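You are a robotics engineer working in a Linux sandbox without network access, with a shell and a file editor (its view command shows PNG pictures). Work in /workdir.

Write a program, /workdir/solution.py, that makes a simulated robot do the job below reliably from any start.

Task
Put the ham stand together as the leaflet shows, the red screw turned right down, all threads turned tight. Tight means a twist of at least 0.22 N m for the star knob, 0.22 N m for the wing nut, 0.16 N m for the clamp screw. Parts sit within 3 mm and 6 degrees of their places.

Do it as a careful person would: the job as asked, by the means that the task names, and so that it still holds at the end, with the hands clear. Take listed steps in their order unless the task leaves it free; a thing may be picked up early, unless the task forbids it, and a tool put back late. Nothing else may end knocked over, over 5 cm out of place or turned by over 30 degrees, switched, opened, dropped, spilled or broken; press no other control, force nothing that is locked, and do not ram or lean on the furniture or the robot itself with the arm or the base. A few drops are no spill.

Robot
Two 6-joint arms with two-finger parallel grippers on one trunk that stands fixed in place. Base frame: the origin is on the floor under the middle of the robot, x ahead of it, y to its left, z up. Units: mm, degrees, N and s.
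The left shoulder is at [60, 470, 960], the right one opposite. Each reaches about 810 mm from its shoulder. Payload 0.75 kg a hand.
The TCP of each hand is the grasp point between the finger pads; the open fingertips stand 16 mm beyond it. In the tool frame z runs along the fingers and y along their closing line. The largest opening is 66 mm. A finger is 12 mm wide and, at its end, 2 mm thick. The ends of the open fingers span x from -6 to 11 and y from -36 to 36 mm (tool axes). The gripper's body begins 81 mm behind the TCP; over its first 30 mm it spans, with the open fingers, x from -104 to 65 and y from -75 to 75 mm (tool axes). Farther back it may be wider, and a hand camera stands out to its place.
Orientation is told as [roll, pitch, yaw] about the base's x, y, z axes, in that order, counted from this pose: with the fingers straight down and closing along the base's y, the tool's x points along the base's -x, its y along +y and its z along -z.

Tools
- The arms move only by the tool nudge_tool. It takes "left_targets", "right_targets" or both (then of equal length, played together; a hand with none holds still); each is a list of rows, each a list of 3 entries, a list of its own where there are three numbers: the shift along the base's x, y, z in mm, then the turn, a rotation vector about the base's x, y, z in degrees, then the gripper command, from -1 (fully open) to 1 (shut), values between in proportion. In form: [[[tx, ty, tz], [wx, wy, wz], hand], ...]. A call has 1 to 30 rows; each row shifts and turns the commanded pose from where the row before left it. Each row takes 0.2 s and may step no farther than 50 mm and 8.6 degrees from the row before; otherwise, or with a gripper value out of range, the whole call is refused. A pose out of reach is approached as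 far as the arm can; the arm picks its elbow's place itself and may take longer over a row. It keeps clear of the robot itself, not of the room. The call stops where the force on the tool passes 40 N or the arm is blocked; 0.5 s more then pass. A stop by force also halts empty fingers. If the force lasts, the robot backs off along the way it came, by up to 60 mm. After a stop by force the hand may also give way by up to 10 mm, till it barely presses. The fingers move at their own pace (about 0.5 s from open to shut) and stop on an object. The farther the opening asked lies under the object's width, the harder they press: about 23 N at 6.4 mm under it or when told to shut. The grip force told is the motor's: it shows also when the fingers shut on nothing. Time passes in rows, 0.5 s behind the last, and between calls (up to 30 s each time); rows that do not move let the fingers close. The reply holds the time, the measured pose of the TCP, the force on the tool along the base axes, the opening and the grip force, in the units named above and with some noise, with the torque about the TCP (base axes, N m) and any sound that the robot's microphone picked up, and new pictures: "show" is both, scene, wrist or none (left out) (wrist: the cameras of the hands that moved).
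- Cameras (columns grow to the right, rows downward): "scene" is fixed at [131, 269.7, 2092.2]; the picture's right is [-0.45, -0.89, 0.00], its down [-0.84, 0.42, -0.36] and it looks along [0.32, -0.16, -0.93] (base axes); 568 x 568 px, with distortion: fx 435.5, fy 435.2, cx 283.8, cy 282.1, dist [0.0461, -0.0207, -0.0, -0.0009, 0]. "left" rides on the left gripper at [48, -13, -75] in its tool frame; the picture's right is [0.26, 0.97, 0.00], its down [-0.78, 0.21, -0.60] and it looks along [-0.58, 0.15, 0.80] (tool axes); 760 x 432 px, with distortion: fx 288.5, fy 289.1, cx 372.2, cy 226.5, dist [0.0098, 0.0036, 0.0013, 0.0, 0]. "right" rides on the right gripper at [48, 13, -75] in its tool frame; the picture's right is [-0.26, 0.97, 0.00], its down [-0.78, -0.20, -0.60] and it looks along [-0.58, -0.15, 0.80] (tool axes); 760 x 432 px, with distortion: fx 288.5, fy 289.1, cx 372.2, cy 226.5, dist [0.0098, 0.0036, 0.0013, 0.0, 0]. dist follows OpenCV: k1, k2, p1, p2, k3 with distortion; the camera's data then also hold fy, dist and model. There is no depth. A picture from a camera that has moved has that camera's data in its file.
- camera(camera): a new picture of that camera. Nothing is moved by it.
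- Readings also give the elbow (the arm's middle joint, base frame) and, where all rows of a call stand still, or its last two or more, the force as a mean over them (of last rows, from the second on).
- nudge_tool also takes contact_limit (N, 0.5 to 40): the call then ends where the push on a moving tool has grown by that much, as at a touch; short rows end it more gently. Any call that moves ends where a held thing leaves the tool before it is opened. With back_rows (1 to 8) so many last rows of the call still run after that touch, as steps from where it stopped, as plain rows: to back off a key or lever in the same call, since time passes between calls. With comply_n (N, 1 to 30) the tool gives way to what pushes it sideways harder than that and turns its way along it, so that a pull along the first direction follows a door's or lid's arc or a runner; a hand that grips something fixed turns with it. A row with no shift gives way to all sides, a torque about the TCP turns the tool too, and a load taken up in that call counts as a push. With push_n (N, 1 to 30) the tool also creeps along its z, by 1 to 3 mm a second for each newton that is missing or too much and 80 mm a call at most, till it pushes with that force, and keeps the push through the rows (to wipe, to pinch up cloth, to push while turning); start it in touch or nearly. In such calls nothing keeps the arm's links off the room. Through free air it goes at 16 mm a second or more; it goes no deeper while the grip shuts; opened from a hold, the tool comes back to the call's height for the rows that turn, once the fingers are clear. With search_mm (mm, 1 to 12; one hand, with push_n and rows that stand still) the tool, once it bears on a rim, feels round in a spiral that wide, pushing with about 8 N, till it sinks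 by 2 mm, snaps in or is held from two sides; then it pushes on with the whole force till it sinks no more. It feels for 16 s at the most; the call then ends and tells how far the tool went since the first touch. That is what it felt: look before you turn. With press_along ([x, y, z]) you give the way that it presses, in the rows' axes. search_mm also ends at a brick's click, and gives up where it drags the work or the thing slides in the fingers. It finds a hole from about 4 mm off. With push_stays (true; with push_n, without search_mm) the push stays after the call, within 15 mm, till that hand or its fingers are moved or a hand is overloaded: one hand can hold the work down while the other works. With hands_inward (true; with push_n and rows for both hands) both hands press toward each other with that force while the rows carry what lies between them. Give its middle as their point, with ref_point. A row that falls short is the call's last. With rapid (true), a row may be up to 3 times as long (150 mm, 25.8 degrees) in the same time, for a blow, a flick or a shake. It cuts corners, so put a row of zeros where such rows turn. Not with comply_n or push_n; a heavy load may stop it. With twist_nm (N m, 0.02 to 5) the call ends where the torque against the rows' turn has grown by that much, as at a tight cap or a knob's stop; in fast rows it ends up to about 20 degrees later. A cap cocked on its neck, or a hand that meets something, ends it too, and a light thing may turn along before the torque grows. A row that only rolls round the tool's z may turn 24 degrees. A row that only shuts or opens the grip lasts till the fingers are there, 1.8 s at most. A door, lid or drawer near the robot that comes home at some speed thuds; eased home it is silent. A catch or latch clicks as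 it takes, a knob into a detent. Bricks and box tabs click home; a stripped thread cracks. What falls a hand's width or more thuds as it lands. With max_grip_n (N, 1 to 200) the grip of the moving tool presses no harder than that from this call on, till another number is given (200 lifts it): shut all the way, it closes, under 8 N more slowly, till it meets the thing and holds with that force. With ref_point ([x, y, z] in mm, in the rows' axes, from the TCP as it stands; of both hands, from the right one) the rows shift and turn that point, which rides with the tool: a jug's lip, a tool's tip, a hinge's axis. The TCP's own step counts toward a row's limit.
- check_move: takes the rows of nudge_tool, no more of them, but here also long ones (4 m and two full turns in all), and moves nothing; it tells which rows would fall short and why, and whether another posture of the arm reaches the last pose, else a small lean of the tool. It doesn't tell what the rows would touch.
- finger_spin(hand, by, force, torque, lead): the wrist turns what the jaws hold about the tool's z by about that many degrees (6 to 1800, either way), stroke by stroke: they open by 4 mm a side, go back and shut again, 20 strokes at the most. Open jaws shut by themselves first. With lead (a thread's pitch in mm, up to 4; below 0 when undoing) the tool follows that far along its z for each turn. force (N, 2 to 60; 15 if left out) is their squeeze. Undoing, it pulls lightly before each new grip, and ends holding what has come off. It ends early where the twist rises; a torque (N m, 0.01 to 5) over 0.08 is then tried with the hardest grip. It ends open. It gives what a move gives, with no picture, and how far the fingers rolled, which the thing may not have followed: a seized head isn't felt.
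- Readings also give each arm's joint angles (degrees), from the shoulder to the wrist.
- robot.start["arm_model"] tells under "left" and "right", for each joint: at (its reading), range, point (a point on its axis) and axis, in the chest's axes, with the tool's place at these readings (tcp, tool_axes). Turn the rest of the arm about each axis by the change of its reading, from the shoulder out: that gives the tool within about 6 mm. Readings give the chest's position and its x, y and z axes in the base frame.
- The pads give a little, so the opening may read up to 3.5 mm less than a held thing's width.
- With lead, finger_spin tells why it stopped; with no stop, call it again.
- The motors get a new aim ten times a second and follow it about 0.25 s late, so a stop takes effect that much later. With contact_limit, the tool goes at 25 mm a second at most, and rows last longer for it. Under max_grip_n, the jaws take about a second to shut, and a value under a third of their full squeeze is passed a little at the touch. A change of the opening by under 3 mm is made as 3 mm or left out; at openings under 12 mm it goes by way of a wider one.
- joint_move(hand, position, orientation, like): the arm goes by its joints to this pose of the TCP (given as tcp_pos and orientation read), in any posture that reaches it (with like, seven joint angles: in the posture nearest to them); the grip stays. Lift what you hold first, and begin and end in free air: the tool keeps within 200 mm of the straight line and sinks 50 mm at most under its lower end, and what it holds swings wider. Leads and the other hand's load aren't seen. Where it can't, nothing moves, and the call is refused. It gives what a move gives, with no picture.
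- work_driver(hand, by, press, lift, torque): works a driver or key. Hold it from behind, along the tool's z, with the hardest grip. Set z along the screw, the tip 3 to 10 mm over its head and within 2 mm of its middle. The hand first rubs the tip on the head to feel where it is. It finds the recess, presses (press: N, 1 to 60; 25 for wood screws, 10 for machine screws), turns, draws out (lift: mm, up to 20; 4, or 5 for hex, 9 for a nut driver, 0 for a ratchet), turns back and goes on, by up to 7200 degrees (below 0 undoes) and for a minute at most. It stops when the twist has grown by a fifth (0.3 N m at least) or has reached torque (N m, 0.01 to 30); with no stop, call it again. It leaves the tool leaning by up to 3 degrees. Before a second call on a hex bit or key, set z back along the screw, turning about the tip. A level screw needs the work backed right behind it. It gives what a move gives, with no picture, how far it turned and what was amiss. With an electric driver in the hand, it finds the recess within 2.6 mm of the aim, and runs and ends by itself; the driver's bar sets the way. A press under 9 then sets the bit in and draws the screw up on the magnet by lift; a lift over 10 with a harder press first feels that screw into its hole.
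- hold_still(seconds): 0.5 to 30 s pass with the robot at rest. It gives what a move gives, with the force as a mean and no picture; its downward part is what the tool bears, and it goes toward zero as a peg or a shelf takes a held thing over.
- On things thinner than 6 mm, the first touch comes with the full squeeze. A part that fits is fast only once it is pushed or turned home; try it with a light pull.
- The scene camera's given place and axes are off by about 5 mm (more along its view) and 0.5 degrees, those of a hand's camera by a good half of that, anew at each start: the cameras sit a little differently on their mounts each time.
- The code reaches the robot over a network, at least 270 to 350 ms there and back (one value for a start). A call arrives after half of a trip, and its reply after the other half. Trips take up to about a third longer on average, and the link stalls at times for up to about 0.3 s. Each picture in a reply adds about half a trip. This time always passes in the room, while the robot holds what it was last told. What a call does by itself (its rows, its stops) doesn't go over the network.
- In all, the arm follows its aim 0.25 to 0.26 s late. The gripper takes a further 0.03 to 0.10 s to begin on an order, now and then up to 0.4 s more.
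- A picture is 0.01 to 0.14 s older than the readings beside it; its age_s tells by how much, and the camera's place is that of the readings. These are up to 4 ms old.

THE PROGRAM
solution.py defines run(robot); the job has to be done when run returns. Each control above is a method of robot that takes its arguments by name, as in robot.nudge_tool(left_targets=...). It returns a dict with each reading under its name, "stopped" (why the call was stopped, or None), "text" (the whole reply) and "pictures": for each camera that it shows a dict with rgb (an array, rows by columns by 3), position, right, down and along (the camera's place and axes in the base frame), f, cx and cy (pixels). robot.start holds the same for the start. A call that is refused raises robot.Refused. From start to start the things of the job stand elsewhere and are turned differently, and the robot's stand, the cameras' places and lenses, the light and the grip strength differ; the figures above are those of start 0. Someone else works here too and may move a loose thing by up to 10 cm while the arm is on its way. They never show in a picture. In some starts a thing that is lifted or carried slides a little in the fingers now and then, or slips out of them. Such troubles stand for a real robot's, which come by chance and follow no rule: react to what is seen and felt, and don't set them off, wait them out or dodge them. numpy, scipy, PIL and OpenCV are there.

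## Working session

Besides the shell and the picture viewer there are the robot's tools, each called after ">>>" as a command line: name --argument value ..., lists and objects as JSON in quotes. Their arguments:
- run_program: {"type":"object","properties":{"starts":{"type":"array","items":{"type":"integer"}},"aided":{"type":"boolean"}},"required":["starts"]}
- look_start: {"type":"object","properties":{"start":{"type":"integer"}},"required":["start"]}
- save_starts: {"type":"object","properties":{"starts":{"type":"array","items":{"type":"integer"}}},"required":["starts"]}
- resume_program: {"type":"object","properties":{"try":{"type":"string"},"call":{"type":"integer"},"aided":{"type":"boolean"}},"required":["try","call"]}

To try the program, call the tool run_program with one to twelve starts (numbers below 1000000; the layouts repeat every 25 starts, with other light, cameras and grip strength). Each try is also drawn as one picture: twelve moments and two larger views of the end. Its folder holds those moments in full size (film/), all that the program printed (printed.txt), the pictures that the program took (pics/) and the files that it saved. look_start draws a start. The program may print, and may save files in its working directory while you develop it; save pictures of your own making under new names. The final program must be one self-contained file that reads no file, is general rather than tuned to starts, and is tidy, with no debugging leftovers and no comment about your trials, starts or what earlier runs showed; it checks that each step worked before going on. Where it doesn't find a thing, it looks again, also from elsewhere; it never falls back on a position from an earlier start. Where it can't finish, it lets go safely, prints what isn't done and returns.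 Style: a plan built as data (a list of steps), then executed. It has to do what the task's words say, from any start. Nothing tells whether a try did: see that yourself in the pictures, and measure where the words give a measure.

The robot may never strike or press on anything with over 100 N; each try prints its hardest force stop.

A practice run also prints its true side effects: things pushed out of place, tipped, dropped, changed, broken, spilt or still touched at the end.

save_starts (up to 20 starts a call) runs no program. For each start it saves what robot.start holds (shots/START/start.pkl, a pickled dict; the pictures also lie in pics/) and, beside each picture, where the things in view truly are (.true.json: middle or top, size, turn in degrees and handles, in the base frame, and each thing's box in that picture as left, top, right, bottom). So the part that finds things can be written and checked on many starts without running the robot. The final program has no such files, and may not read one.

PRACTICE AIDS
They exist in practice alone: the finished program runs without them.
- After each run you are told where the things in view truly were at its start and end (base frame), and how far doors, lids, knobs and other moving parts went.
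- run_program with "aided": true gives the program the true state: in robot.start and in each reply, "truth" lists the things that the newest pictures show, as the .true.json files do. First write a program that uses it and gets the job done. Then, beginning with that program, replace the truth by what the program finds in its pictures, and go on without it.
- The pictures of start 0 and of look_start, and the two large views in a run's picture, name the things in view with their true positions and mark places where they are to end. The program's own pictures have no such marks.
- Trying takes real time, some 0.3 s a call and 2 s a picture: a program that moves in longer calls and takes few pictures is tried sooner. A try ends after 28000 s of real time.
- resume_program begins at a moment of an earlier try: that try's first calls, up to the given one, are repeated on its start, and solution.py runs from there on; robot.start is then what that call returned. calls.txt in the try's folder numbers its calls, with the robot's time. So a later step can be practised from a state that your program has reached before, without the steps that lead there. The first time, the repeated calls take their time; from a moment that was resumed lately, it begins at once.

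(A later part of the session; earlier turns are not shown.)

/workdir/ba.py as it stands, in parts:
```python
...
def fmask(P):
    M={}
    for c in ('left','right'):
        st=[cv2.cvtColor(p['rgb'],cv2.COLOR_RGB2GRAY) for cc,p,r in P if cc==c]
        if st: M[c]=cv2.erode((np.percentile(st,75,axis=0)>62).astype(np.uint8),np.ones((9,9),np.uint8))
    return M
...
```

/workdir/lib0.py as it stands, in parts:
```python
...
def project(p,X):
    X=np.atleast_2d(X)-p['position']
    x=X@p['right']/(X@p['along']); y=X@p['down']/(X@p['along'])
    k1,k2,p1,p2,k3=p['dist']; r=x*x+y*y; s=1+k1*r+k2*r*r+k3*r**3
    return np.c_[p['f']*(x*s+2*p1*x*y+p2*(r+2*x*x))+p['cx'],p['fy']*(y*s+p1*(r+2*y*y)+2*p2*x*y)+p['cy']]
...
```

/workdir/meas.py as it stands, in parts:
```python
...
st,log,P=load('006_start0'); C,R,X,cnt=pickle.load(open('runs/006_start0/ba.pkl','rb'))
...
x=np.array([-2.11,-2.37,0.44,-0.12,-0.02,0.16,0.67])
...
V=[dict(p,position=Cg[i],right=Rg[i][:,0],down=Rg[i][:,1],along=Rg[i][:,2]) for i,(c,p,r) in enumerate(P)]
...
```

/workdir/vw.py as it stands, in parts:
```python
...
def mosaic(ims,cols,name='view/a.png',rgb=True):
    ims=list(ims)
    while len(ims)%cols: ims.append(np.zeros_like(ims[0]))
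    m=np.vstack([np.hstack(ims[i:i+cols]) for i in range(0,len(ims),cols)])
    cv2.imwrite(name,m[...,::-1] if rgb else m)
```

View /workdir/view/a.png

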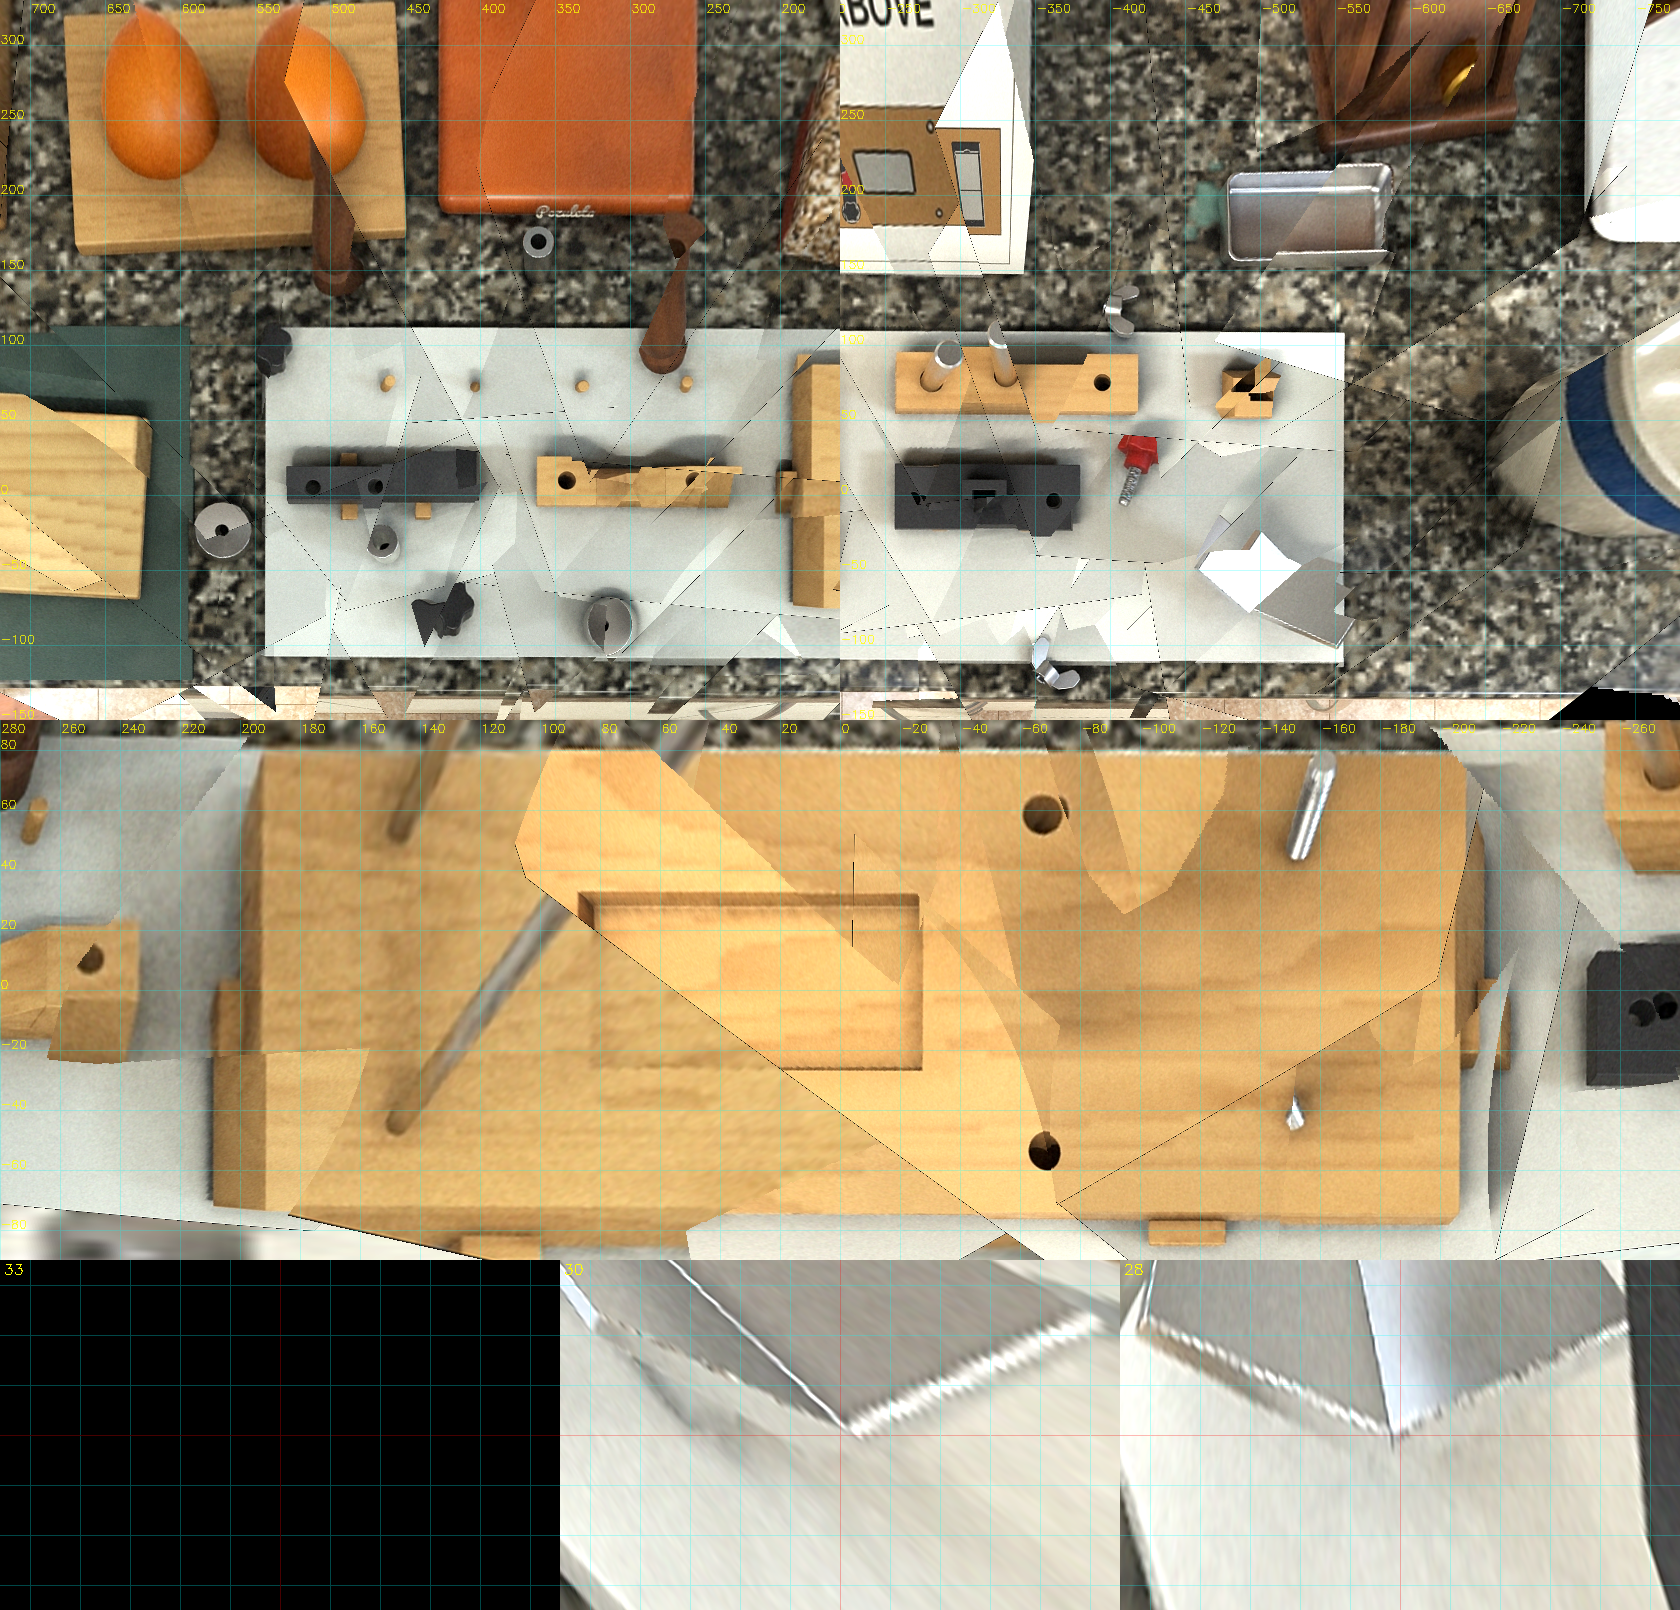

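```bash
cd /workdir; mkdir -p src; cat > src/10_geometry.py <<'E'
# ---------------------------------------------------------------------------------------------
# Geometry. Poses are 4 x 4 matrices; lengths are mm. The world frame lies on the counter under
# the middle of the stand's board, x across the board away from the robot, y along it, z up.
# ---------------------------------------------------------------------------------------------
EX, EY, EZ = np.eye(3)
norm = np.linalg.norm


def unit(v):
    return v / np.maximum(norm(v, axis=-1, keepdims=True), 1e-12)


def turn(vector):
    """The rotation matrix of a rotation vector in degrees."""
    return cv2.Rodrigues(np.radians(np.asarray(vector, float)))[0]


def turn_vector(rotation):
    return np.degrees(Rotation.from_matrix(rotation[..., :3, :3]).as_rotvec())


def pose(position=(0, 0, 0), rotation=np.eye(3)):
    matrix = np.eye(4)
    matrix[:3, :3], matrix[:3, 3] = rotation, position
    return matrix


def spun(axis, degrees):
    return pose(rotation=turn(np.asarray(axis, float) * degrees))


def inverse(matrix):
    return pose(-matrix[:3, :3].T @ matrix[:3, 3], matrix[:3, :3].T)


def apply(matrix, points):
    return np.asarray(points, float) @ matrix[:3, :3].T + matrix[:3, 3]


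def shifted(matrix, offset):
    return pose(matrix[:3, 3] + offset, matrix[:3, :3])


def about(point, vector):
    """The motion that turns the world about a point by a rotation vector."""
    rotation = turn(vector)
    return pose(point - rotation @ point, rotation)


def blend(first, second, share):
    return pose(first[:3, 3] + share * (second[:3, 3] - first[:3, 3]),
                turn(share * turn_vector(second @ first.T * pose(rotation=np.ones((3, 3)))
                                         if False else second[:3, :3] @ first[:3, :3].T)) @ first[:3, :3])


def angle(a, b):
    return np.degrees(np.arccos(np.clip(np.sum(unit(a) * unit(b), axis=-1), -1, 1)))


def swing(a, b):
    """The shortest rotation vector that takes direction a to direction b."""
    axis = np.cross(a, b)
    if norm(axis) < 1e-9:
        axis = np.cross(a, EX if abs(a[0]) < 0.9 else EY)
    return unit(axis) * angle(a, b)


def heading(direction):
    return np.degrees(np.arctan2(direction[1], direction[0]))


def wrap(degrees, period=360):
    return (degrees + period / 2) % period - period / 2


def box(xs, ys, zs):
    return np.array(list(itertools.product(xs, ys, zs)), float)


def lathe(profile, at=(0, 0), sides=28):
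    """A convex body of revolution from (radius, height) pairs."""
    a = np.arange(sides) * 2 * np.pi / sides
    grow = 2 / (1 + np.cos(np.pi / sides))
    return np.concatenate([np.c_[at[0] + grow * r * np.cos(a), at[1] + grow * r * np.sin(a), np.full(sides, z)]
                           for r, z in profile])


def plate(outline, half):
    """A convex outline in the x-z plane, extruded to both sides along y."""
    return np.array([(x, y, z) for x, z in outline for y in (-half, half)], float)


def prism(outline, low, high):
    return np.array([(x, y, z) for x, y in outline for z in (low, high)], float)


def rounded(half_x, half_y, radius):
    a = np.radians(np.arange(0, 91, 22.5))
    return [(sx * (half_x - radius + radius * np.cos(t)), sy * (half_y - radius + radius * np.sin(t)))
            for sx in (-1, 1) for sy in (-1, 1) for t in a]


def copies(piece, count):
    return [apply(spun(EZ, 360 * k / count), piece) for k in range(count)]


def star(tip, valley, low, high):
    """A six-lobed grip."""
    edge = [(0, tip), (6, tip - 0.12 * (tip - valley)), (14, tip - 0.5 * (tip - valley)), (30, valley)]
    lobe = [(r * np.cos(np.radians(a)), s * r * np.sin(np.radians(a))) for a, r in edge for s in (-1, 1)]
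    return copies(prism(lobe + [(0, 0)], low, high), 6)


def bore(x, radius, z, up, y=0.0):
    """The mouth of a round hole: its rim and the way it faces."""
    return lathe([(radius, z)], (x, y)), up * EZ


def through(xs, radius, height):
    return [bore(x, radius, z, up) for x in xs for z, up in ((0, -1), (height, 1))]


def planes_of(piece):
    planes = ConvexHull(piece).equations
    return planes[np.unique(planes.round(5), axis=0, return_index=True)[1]]
E
python3 - <<'E'
import re
s=open('/workdir/src/10_geometry.py').read()
a=s.index('def blend'); b=s.index('def angle')
s=s[:a]+'''def blend(first, second, share):
    rotation = turn(share * turn_vector(second[:3, :3] @ first[:3, :3].T)) @ first[:3, :3]
    return pose(first[:3, 3] + share * (second[:3, 3] - first[:3, 3]), rotation)


'''+s[b:]
open('/workdir/src/10_geometry.py','w').write(s)
E
cat > src/00_head.py <<'E'
import base64
import itertools
import zlib
from dataclasses import dataclass, field

import cv2
import numpy as np
from scipy.spatial import ConvexHull, cKDTree
from scipy.spatial.transform import Rotation

E
cat > dims.py <<'E'
from meas import *
V0=V
exec(open('src/00_head.py').read()+open('src/10_geometry.py').read())
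from scipy.ndimage import map_coordinates
np.set_printoptions(suppress=True,linewidth=200,precision=2)
FM={c:cv2.erode(m,np.ones((9,9))) for c,m in fmask(P).items()}
IM=[cv2.GaussianBlur(np.sqrt(v['rgb'].astype('f')/255),(0,0),.7) for v in V]
def samples(pieces,rims,T,i,step=3):
    v=V[i]; W=[apply(T,p) for p in pieces]; off=np.cumsum([0]+[len(p) for p in pieces+[r for r,n in rims]])
    if min(((w-v['position'])@v['along']).min() for w in W)<25: return None
    U=[project(v,w) for w in W]; out=[]; H=[]
    if max(abs(u).max() for u in U)>2500: return None
    for k,u in enumerate(U):
        h=cv2.convexHull(u.astype('f'),returnPoints=False)[:,0]; H.append(u[h])
        for a,b in zip(h,np.roll(h,-1)):
            n=int(np.linalg.norm(u[a]-u[b])/step+np.random.rand())
            out+=[(off[k]+a,off[k]+b,(j+.5)/n,k) for j in range(n)]
    for k,(r,nn) in enumerate(rims):
        w=apply(T,r)
        if unit(v['position']-w.mean(0))@(T[:3,:3]@nn)>.3: out+=[(off[len(W)+k]+a,off[len(W)+k]+(a+1)%len(r),t,-1) for a in range(len(r)) for t in ([.5] if len(r)>4 else np.linspace(.15,.85,10))]
    if not out: return None
    S=np.array(out); A=apply(T,np.vstack(pieces+[r for r,n in rims])); a,b=A[S[:,0].astype(int)],A[S[:,1].astype(int)]
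    X=a+(b-a)*S[:,2:3]; uv=project(v,X); t=unit(project(v,X+unit(b-a)*.1)-uv); n=np.c_[t[:,1],-t[:,0]]
    ok=(uv>8).all(1)&(uv<[750,423]).all(1); ok[ok]=FM[P[i][0]][uv[ok,1].astype(int),uv[ok,0].astype(int)]>0
    for j in np.nonzero(ok&(S[:,3]>=0))[0]:
        if any(cv2.pointPolygonTest(h.astype('f'),tuple(map(float,uv[j]+n[j]*1.5)),False)>0 for h in H): ok[j]=False
    return S[ok],uv[ok],n[ok]
def fitdims(fn,par,insts,views=None,far=330,ranges=(7,5,4,3,2,2),pw=1.,freepose=True):
    par=np.array(par,float); p0=par.copy(); insts=[T.copy() for T in insts]
    for it,rg in enumerate(ranges):
        pieces,rims=fn(par); obs=[]
        for m,T in enumerate(insts):
            for i in (views or range(55)):
                if cnt[i]<30 or np.linalg.norm(V[i]['position']-T[:3,3])>far: continue
                s=samples(pieces,rims,T,i)
                if s is None or len(s[0])<8: continue
                S,uv,n=s; d=np.arange(-rg-1,rg+1.01,.25); Q=uv[:,None]+n[:,None]*d[:,None]; tt=np.c_[-n[:,1],n[:,0]][:,None]
                prof=np.mean([cv2.remap(IM[i],(Q+tt*k)[...,0].astype('f'),(Q+tt*k)[...,1].astype('f'),cv2.INTER_CUBIC) for k in (-1.5,0,1.5)],0)
                g=np.linalg.norm(prof[:,4:]-prof[:,:-4],axis=2); d=d[2:-2]; j=(g*np.exp(-.5*(d/rg)**2)).argmax(1)
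                for _ in range(4):
                    j=np.clip(j,1,len(d)-2); r=np.arange(len(j)); j=j+np.stack([g[r,j-1],g[r,j],g[r,j+1]]).argmax(0)-1
                obs.append((m,i,S,uv+n*d[j][:,None],n,np.minimum(g[r,j]/.05,1)*(j>0)*(j<len(d)-1)))
        def res(x):
            pc,rm=fn(par+x[:len(par)]); A0=np.vstack(pc+[r for r,n in rm]); o=[]
            for m,i,S,q,n,w in obs:
                y=x[len(par)+6*m:][:6]; A=apply(shifted(about(insts[m][:3,3],y[3:])@insts[m],y[:3]),A0); a,b=A[S[:,0].astype(int)],A[S[:,1].astype(int)]
                o.append(((project(V[i],a+(b-a)*S[:,2:3])-q)*n).sum(1))
            return np.concatenate(o)
        N=len(par)+6*len(insts); r0=res(np.zeros(N)); J=np.array([(res(e*.01)-r0)/.01 for e in np.eye(N)]).T; w0=np.concatenate([o[5] for o in obs]); x=np.zeros(N)
        reg=np.r_[np.full(len(par),pw*(300 if it<1 else 3)),np.tile([1,1,1]+([.3]*3 if freepose else [1e5,1e5,.3]),len(insts))]
        for _ in range(6):
            w=w0/(1+((r0+J@x)/(rg/4))**2); x=-np.linalg.solve(J.T@(J*w[:,None])+np.diag(reg),J.T@(w*r0)+reg*np.r_[par-p0,np.zeros(N-len(par))])
        par+=x[:len(par)]
        for m in range(len(insts)): y=x[len(par)+6*m:][:6]; insts[m]=shifted(about(insts[m][:3,3],y[3:])@insts[m],y[:3])
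    print(fn.__name__,par,'n',len(r0),'med',np.median(abs(r0+J@x)).round(2),[(T[:3,3].round(1).tolist(),turn_vector(T).round(1).tolist()) for T in insts]); return par,insts
def overlay(fn,par,T,i,k=4,sz=100):
    pc,rm=fn(par); c=project(V[i],apply(T,np.vstack(pc)).mean(0))[0]; M=np.array([[k,0,(sz/2-c[0])*k],[0,k,(sz/2-c[1])*k]])
    im=cv2.warpAffine(np.clip(V[i]['rgb']*1.4,0,255).astype(np.uint8),M,(int(sz*k),int(sz*k)),flags=cv2.INTER_CUBIC); s=samples(pc,rm,T,i,2)
    if s is not None:
        for u in s[1]*k+M[:,2]: cv2.circle(im,(int(u[0]*8),int(u[1]*8)),8,(0,255,0),-1,cv2.LINE_AA,3)
    return im
def at(x,y,z,yaw=0): return pose((x,y,z),turn((0,0,yaw)))
def ring(p): return [lathe([(p[0],0),(p[0],p[1])])],through([0],p[2],p[1])
def column(p): return [lathe([(p[0],0),(p[0],p[1]),(p[2],p[3])]),lathe([(p[2],p[3]),(p[4],22),(p[5],30),(p[6],40),(p[7],52),(p[8],p[9])]),lathe([(p[8],p[9]),(p[0],p[10]),(p[0],80)])],through([0],p[11],80)
def yoke(p): return copies(plate([(p[0],0),(p[0],p[1]),(p[2],p[1]),(p[3],p[4]),(p[3],0)],p[5]),2)+[box((-p[3],p[3]),(-p[5],p[5]),(0,p[4]))],through([-p[6],p[6]],p[7],p[1])
def foot(p): return [box((-60,60),(-22,22),(0,p[0])),box((-p[1],p[1]),(-p[1],p[1]),(p[0],28))],through([-p[2],p[2]],p[3],p[0])+[(np.array([(1,1,0),(-1,1,0),(-1,-1,0),(1,-1,0)])*p[4]+[0,0,28],EZ)]
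def knob(p): return [lathe([(p[0],0),(p[0],p[1])])]+star(p[2],p[3],p[1],p[4]),[]
def screw(p): return [lathe([(p[5]-.8,-p[6]),(p[5],.8-p[6]),(p[5],0)]),lathe([(p[0],0),(p[0],p[1])])]+star(p[2],p[3],p[1],p[4]),[]
def nut(p): return [lathe([(p[0],0),(p[1],p[2])])]+copies(plate([(6,p[4])]+list(np.reshape(p[5:],(-1,2))),p[3]),2),[bore(0,4,0,-1)]
def cradle(p): return [box((-6,6),(-6,6),(0,p[0]))]+copies(plate([(0,p[0]),(p[1],p[2]),(p[3],p[4]),(0,p[5])],p[6]),2),[]
def dish(p): return [np.vstack([prism(rounded(p[0],p[1],p[2]),p[5],18),prism(rounded(p[3],p[4],p[2]),0,0)[::2]])],[]
def board(p): return [box((-p[0],p[0]),(-p[1],p[1]),(-p[2],0))],[bore(s*p[3],6.6,0,1,p[4]) for s in(-1,1)]+[(np.array([(p[5],p[6],0),(-p[5],p[6],0),(-p[5],p[7],0),(p[5],p[7],0)]),EZ)]
if __name__=='__main__':
    ims=[]
    def go(fn,par,insts,show=(),k=4,sz=100,**kw):
        par,T=fitdims(fn,par,insts,**kw)
        for m,i,z in show: ims.append(overlay(fn,par,T[m],i,3.3/z,100*z)[:328,:328])
        return par,T
    go(ring,[19,10,4.6],[at(434,319,908),at(497,578,900)],freepose=False)
    go(column,[14.5,12,11.8,14.5,13.8,14.5,14,12.8,11.5,65,68,4.6],[at(617,285,908),at(674,504,900)],[(0,8,1.6)],freepose=False)
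    go(yoke,[64,28,32,10,11,13,47.5,4.8],[at(526,305,908,90)],freepose=False)
    go(foot,[8,12,44,4.8,6.5],[at(520,-311,915,90)],[(0,45,2)],freepose=False)
    go(knob,[9,16,17,12.5,27],[at(436,429,908,-96),at(609,547,908,161)],[(0,5,1.3),(0,22,1)],freepose=False)
    go(cradle,[24,50,52,48,56,28,19],[at(452,-495,908,56)],[(0,30,2),(0,28,2.4),(0,29,2.4)],freepose=False)
    go(dish,[55,28,6,53,26,3],[at(706,-524,900,92)],[(0,31,2.2),(0,36,3)],freepose=False)
    go(board,[200,78,22,55,-66,29.5,87,-27],[at(523,3,931)],far=480,freepose=False)
    a=unit(np.array([.95,-.28,.2])); go(screw,[8,8,16,12,18,4,28],[pose((543,-408,918),turn(swing(EZ,a))@turn((0,0,20)))],[(0,36,1.6),(0,39,1.2),(0,38,1.6)],ranges=(12,10,8,7,5,4,3,2,2))
    a=unit(np.array([.62,-.78,0])); x=np.cross(a,EZ)
    go(nut,[8,8,10,1.5,.5,11,1,18,8,20,15,18,19,14,19.5,7,10],[pose((402,-348,908),np.c_[x,np.cross(a,x),a])],[(0,46,1.1),(0,47,1.1),(0,48,1.1)],far=220,ranges=(9,7,5,4,3,2,2))
    mosaic(ims,5)
E
rm -f view/*.png; time python3 dims.py
```

```text
ring [18.8   9.99  4.39] n 1513 med 0.27 [([433.8, 317.9, 907.8], [0.0, -0.0, 1.2]), ([497.3, 576.2, 900.2], [-0.0, 0.0, -0.1])]
column [14.89 12.16 11.92 14.5  13.54 14.87 14.32 12.8  12.69 64.74 67.93  4.42] n 2070 med 0.25 [([616.5, 283.3, 908.0], [-0.0, -0.0, 0.5]), ([673.7, 501.9, 900.2], [0.0, 0.0, -3.7])]
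yoke [63.86 28.03 32.15  8.45 11.11 12.76 47.92  4.68] n 2838 med 0.25 [([525.7, 303.5, 907.8], [0.0, -0.0, 89.8])]
foot [ 7.51 11.73 44.07  4.65  6.32] n 2699 med 0.26 [([518.7, -311.3, 914.8], [-0.0, 0.0, 89.8])]
knob [ 8.67 16.44 16.81 13.14 26.42] n 1319 med 0.26 [([435.9, 427.7, 908.3], [-0.0, 0.0, -96.7]), ([609.2, 545.0, 908.2], [0.0, -0.0, 160.5])]
cradle [23.77 49.34 50.62 47.57 54.24 31.55 17.91] n 943 med 0.4 [([450.8, -495.2, 909.0], [-0.0, 0.0, 55.9])]
dish [54.83 27.43  6.72 52.   27.25  3.58] n 1032 med 0.31 [([703.5, -524.7, 899.7], [-0.0, -0.0, 91.4])]
board [199.89  78.51  22.88  54.97 -65.77  29.19  87.17 -26.22] n 1671 med 0.8 [([522.0, 2.2, 931.9], [-0.0, 0.0, 0.2])]
screw [ 7.8   8.29 14.78 11.08 18.56  3.61 24.26] n 1216 med 0.26 [([534.7, -411.1, 920.9], [37.1, 82.2, 8.5])]
nut [ 7.41  8.34  9.29  0.63  0.87 11.42  1.66 18.27  8.49 19.96 14.92 18.07 18.86 12.97 19.6   7.21  9.91] n 447 med 0.51 [([398.0, -349.6, 908.4], [-27.5, 95.9, -86.9])]
real	0m7.190s
user	0m6.780s
sys	0m0.360s
```

View /workdir/view/a.png

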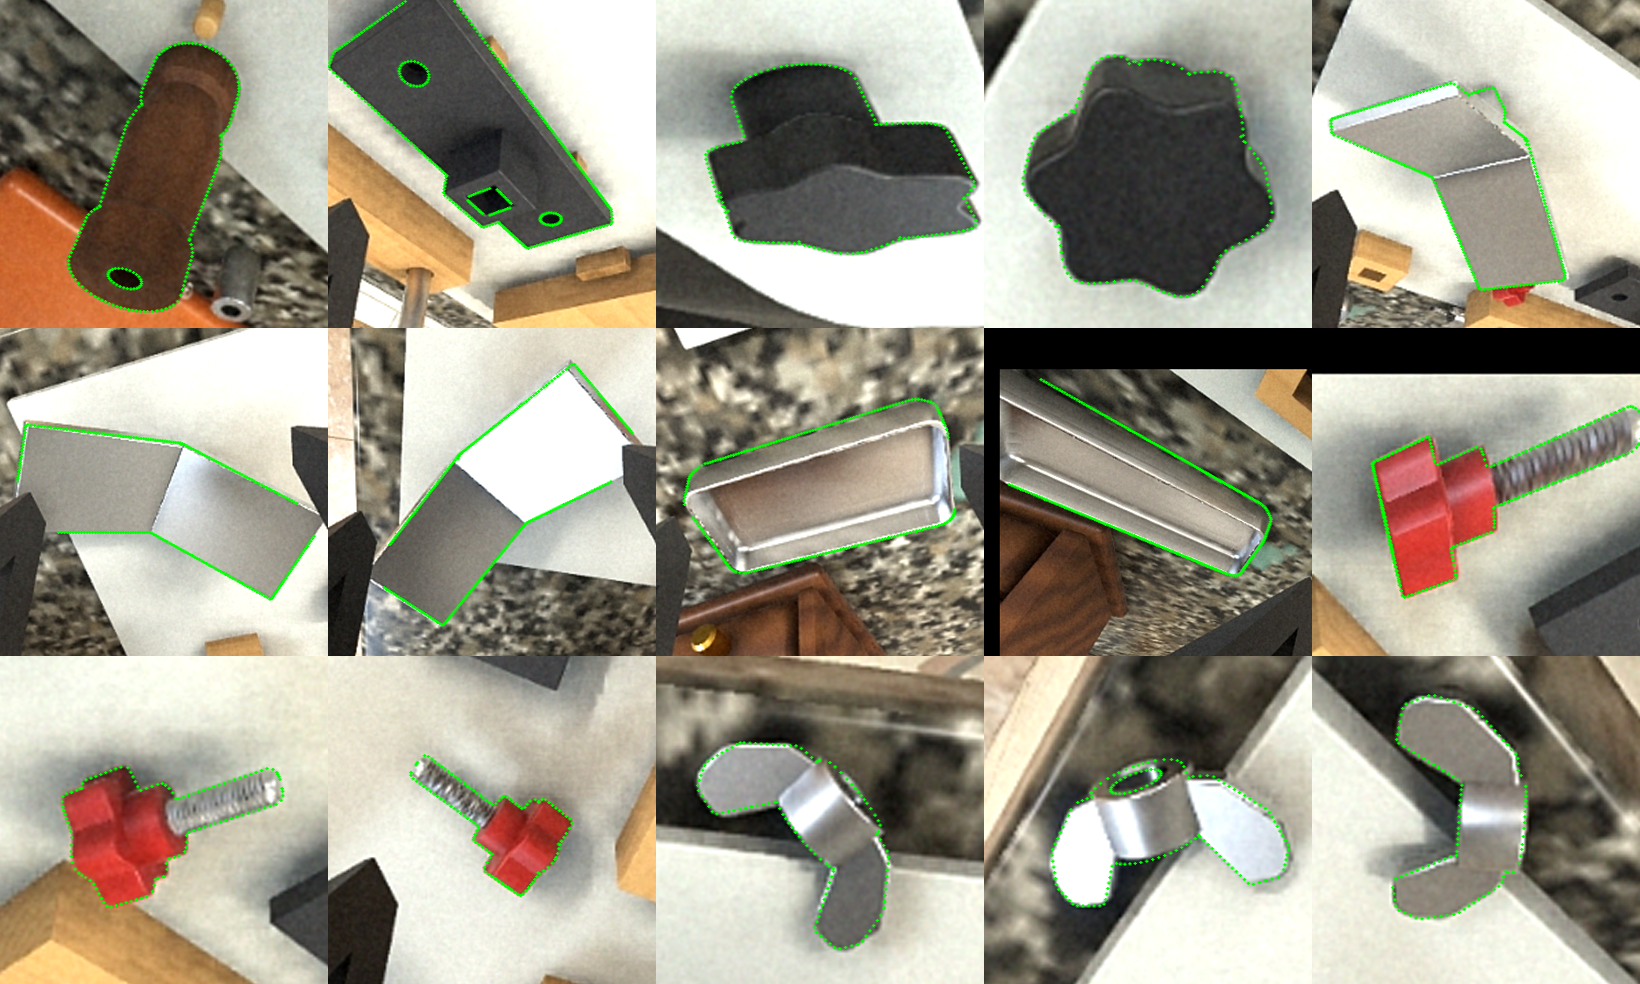

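```bash
cd /workdir; ls -la; ls src runs
```

```text
total 104
drwxr-xr-x  9 agent agent 4096 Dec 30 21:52 .
drwxr-xr-x 22 root  root  4096 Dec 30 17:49 ..
drwx------  3 agent agent 4096 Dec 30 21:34 .config
-rw-r--r--  1 agent agent 5211 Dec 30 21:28 ba.py
-rw-r--r--  1 agent agent  519 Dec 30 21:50 boards.json
-rw-r--r--  1 agent agent  757 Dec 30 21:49 cal0.pkl
-rw-r--r--  1 agent agent 1662 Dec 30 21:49 cal0.py
-rw-r--r--  1 agent agent 7395 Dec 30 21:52 dims.py
-rw-r--r--  1 agent agent 1309 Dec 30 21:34 exp1.py
-rw-r--r--  1 agent agent 1550 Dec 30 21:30 fitkin.py
-rw-r--r--  1 agent agent 3990 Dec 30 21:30 lib0.py
-rw-r--r--  1 agent agent 2402 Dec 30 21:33 meas.py
drwxr-xr-x  2 agent agent 4096 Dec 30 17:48 pics
drwxr-xr-x  9 agent agent 4096 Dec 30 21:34 runs
drwxr-xr-x 30 agent agent 4096 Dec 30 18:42 shots
-rw-r--r--  1 agent agent 5299 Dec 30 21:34 solution.py
drwxr-xr-x  2 agent agent 4096 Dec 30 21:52 src
drwxr-xr-x  3 agent agent 4096 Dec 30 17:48 start0
-rw-r--r--  1 agent agent  593 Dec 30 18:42 tab.py
drwxr-xr-x  2 agent agent 4096 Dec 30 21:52 view
-rw-r--r--  1 agent agent  478 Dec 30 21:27 vw.py
runs:
002_start1
004_start0
005_start4
006_start0
007_start0
007_start1
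007_start2

src:
00_head.py
10_geometry.py
```

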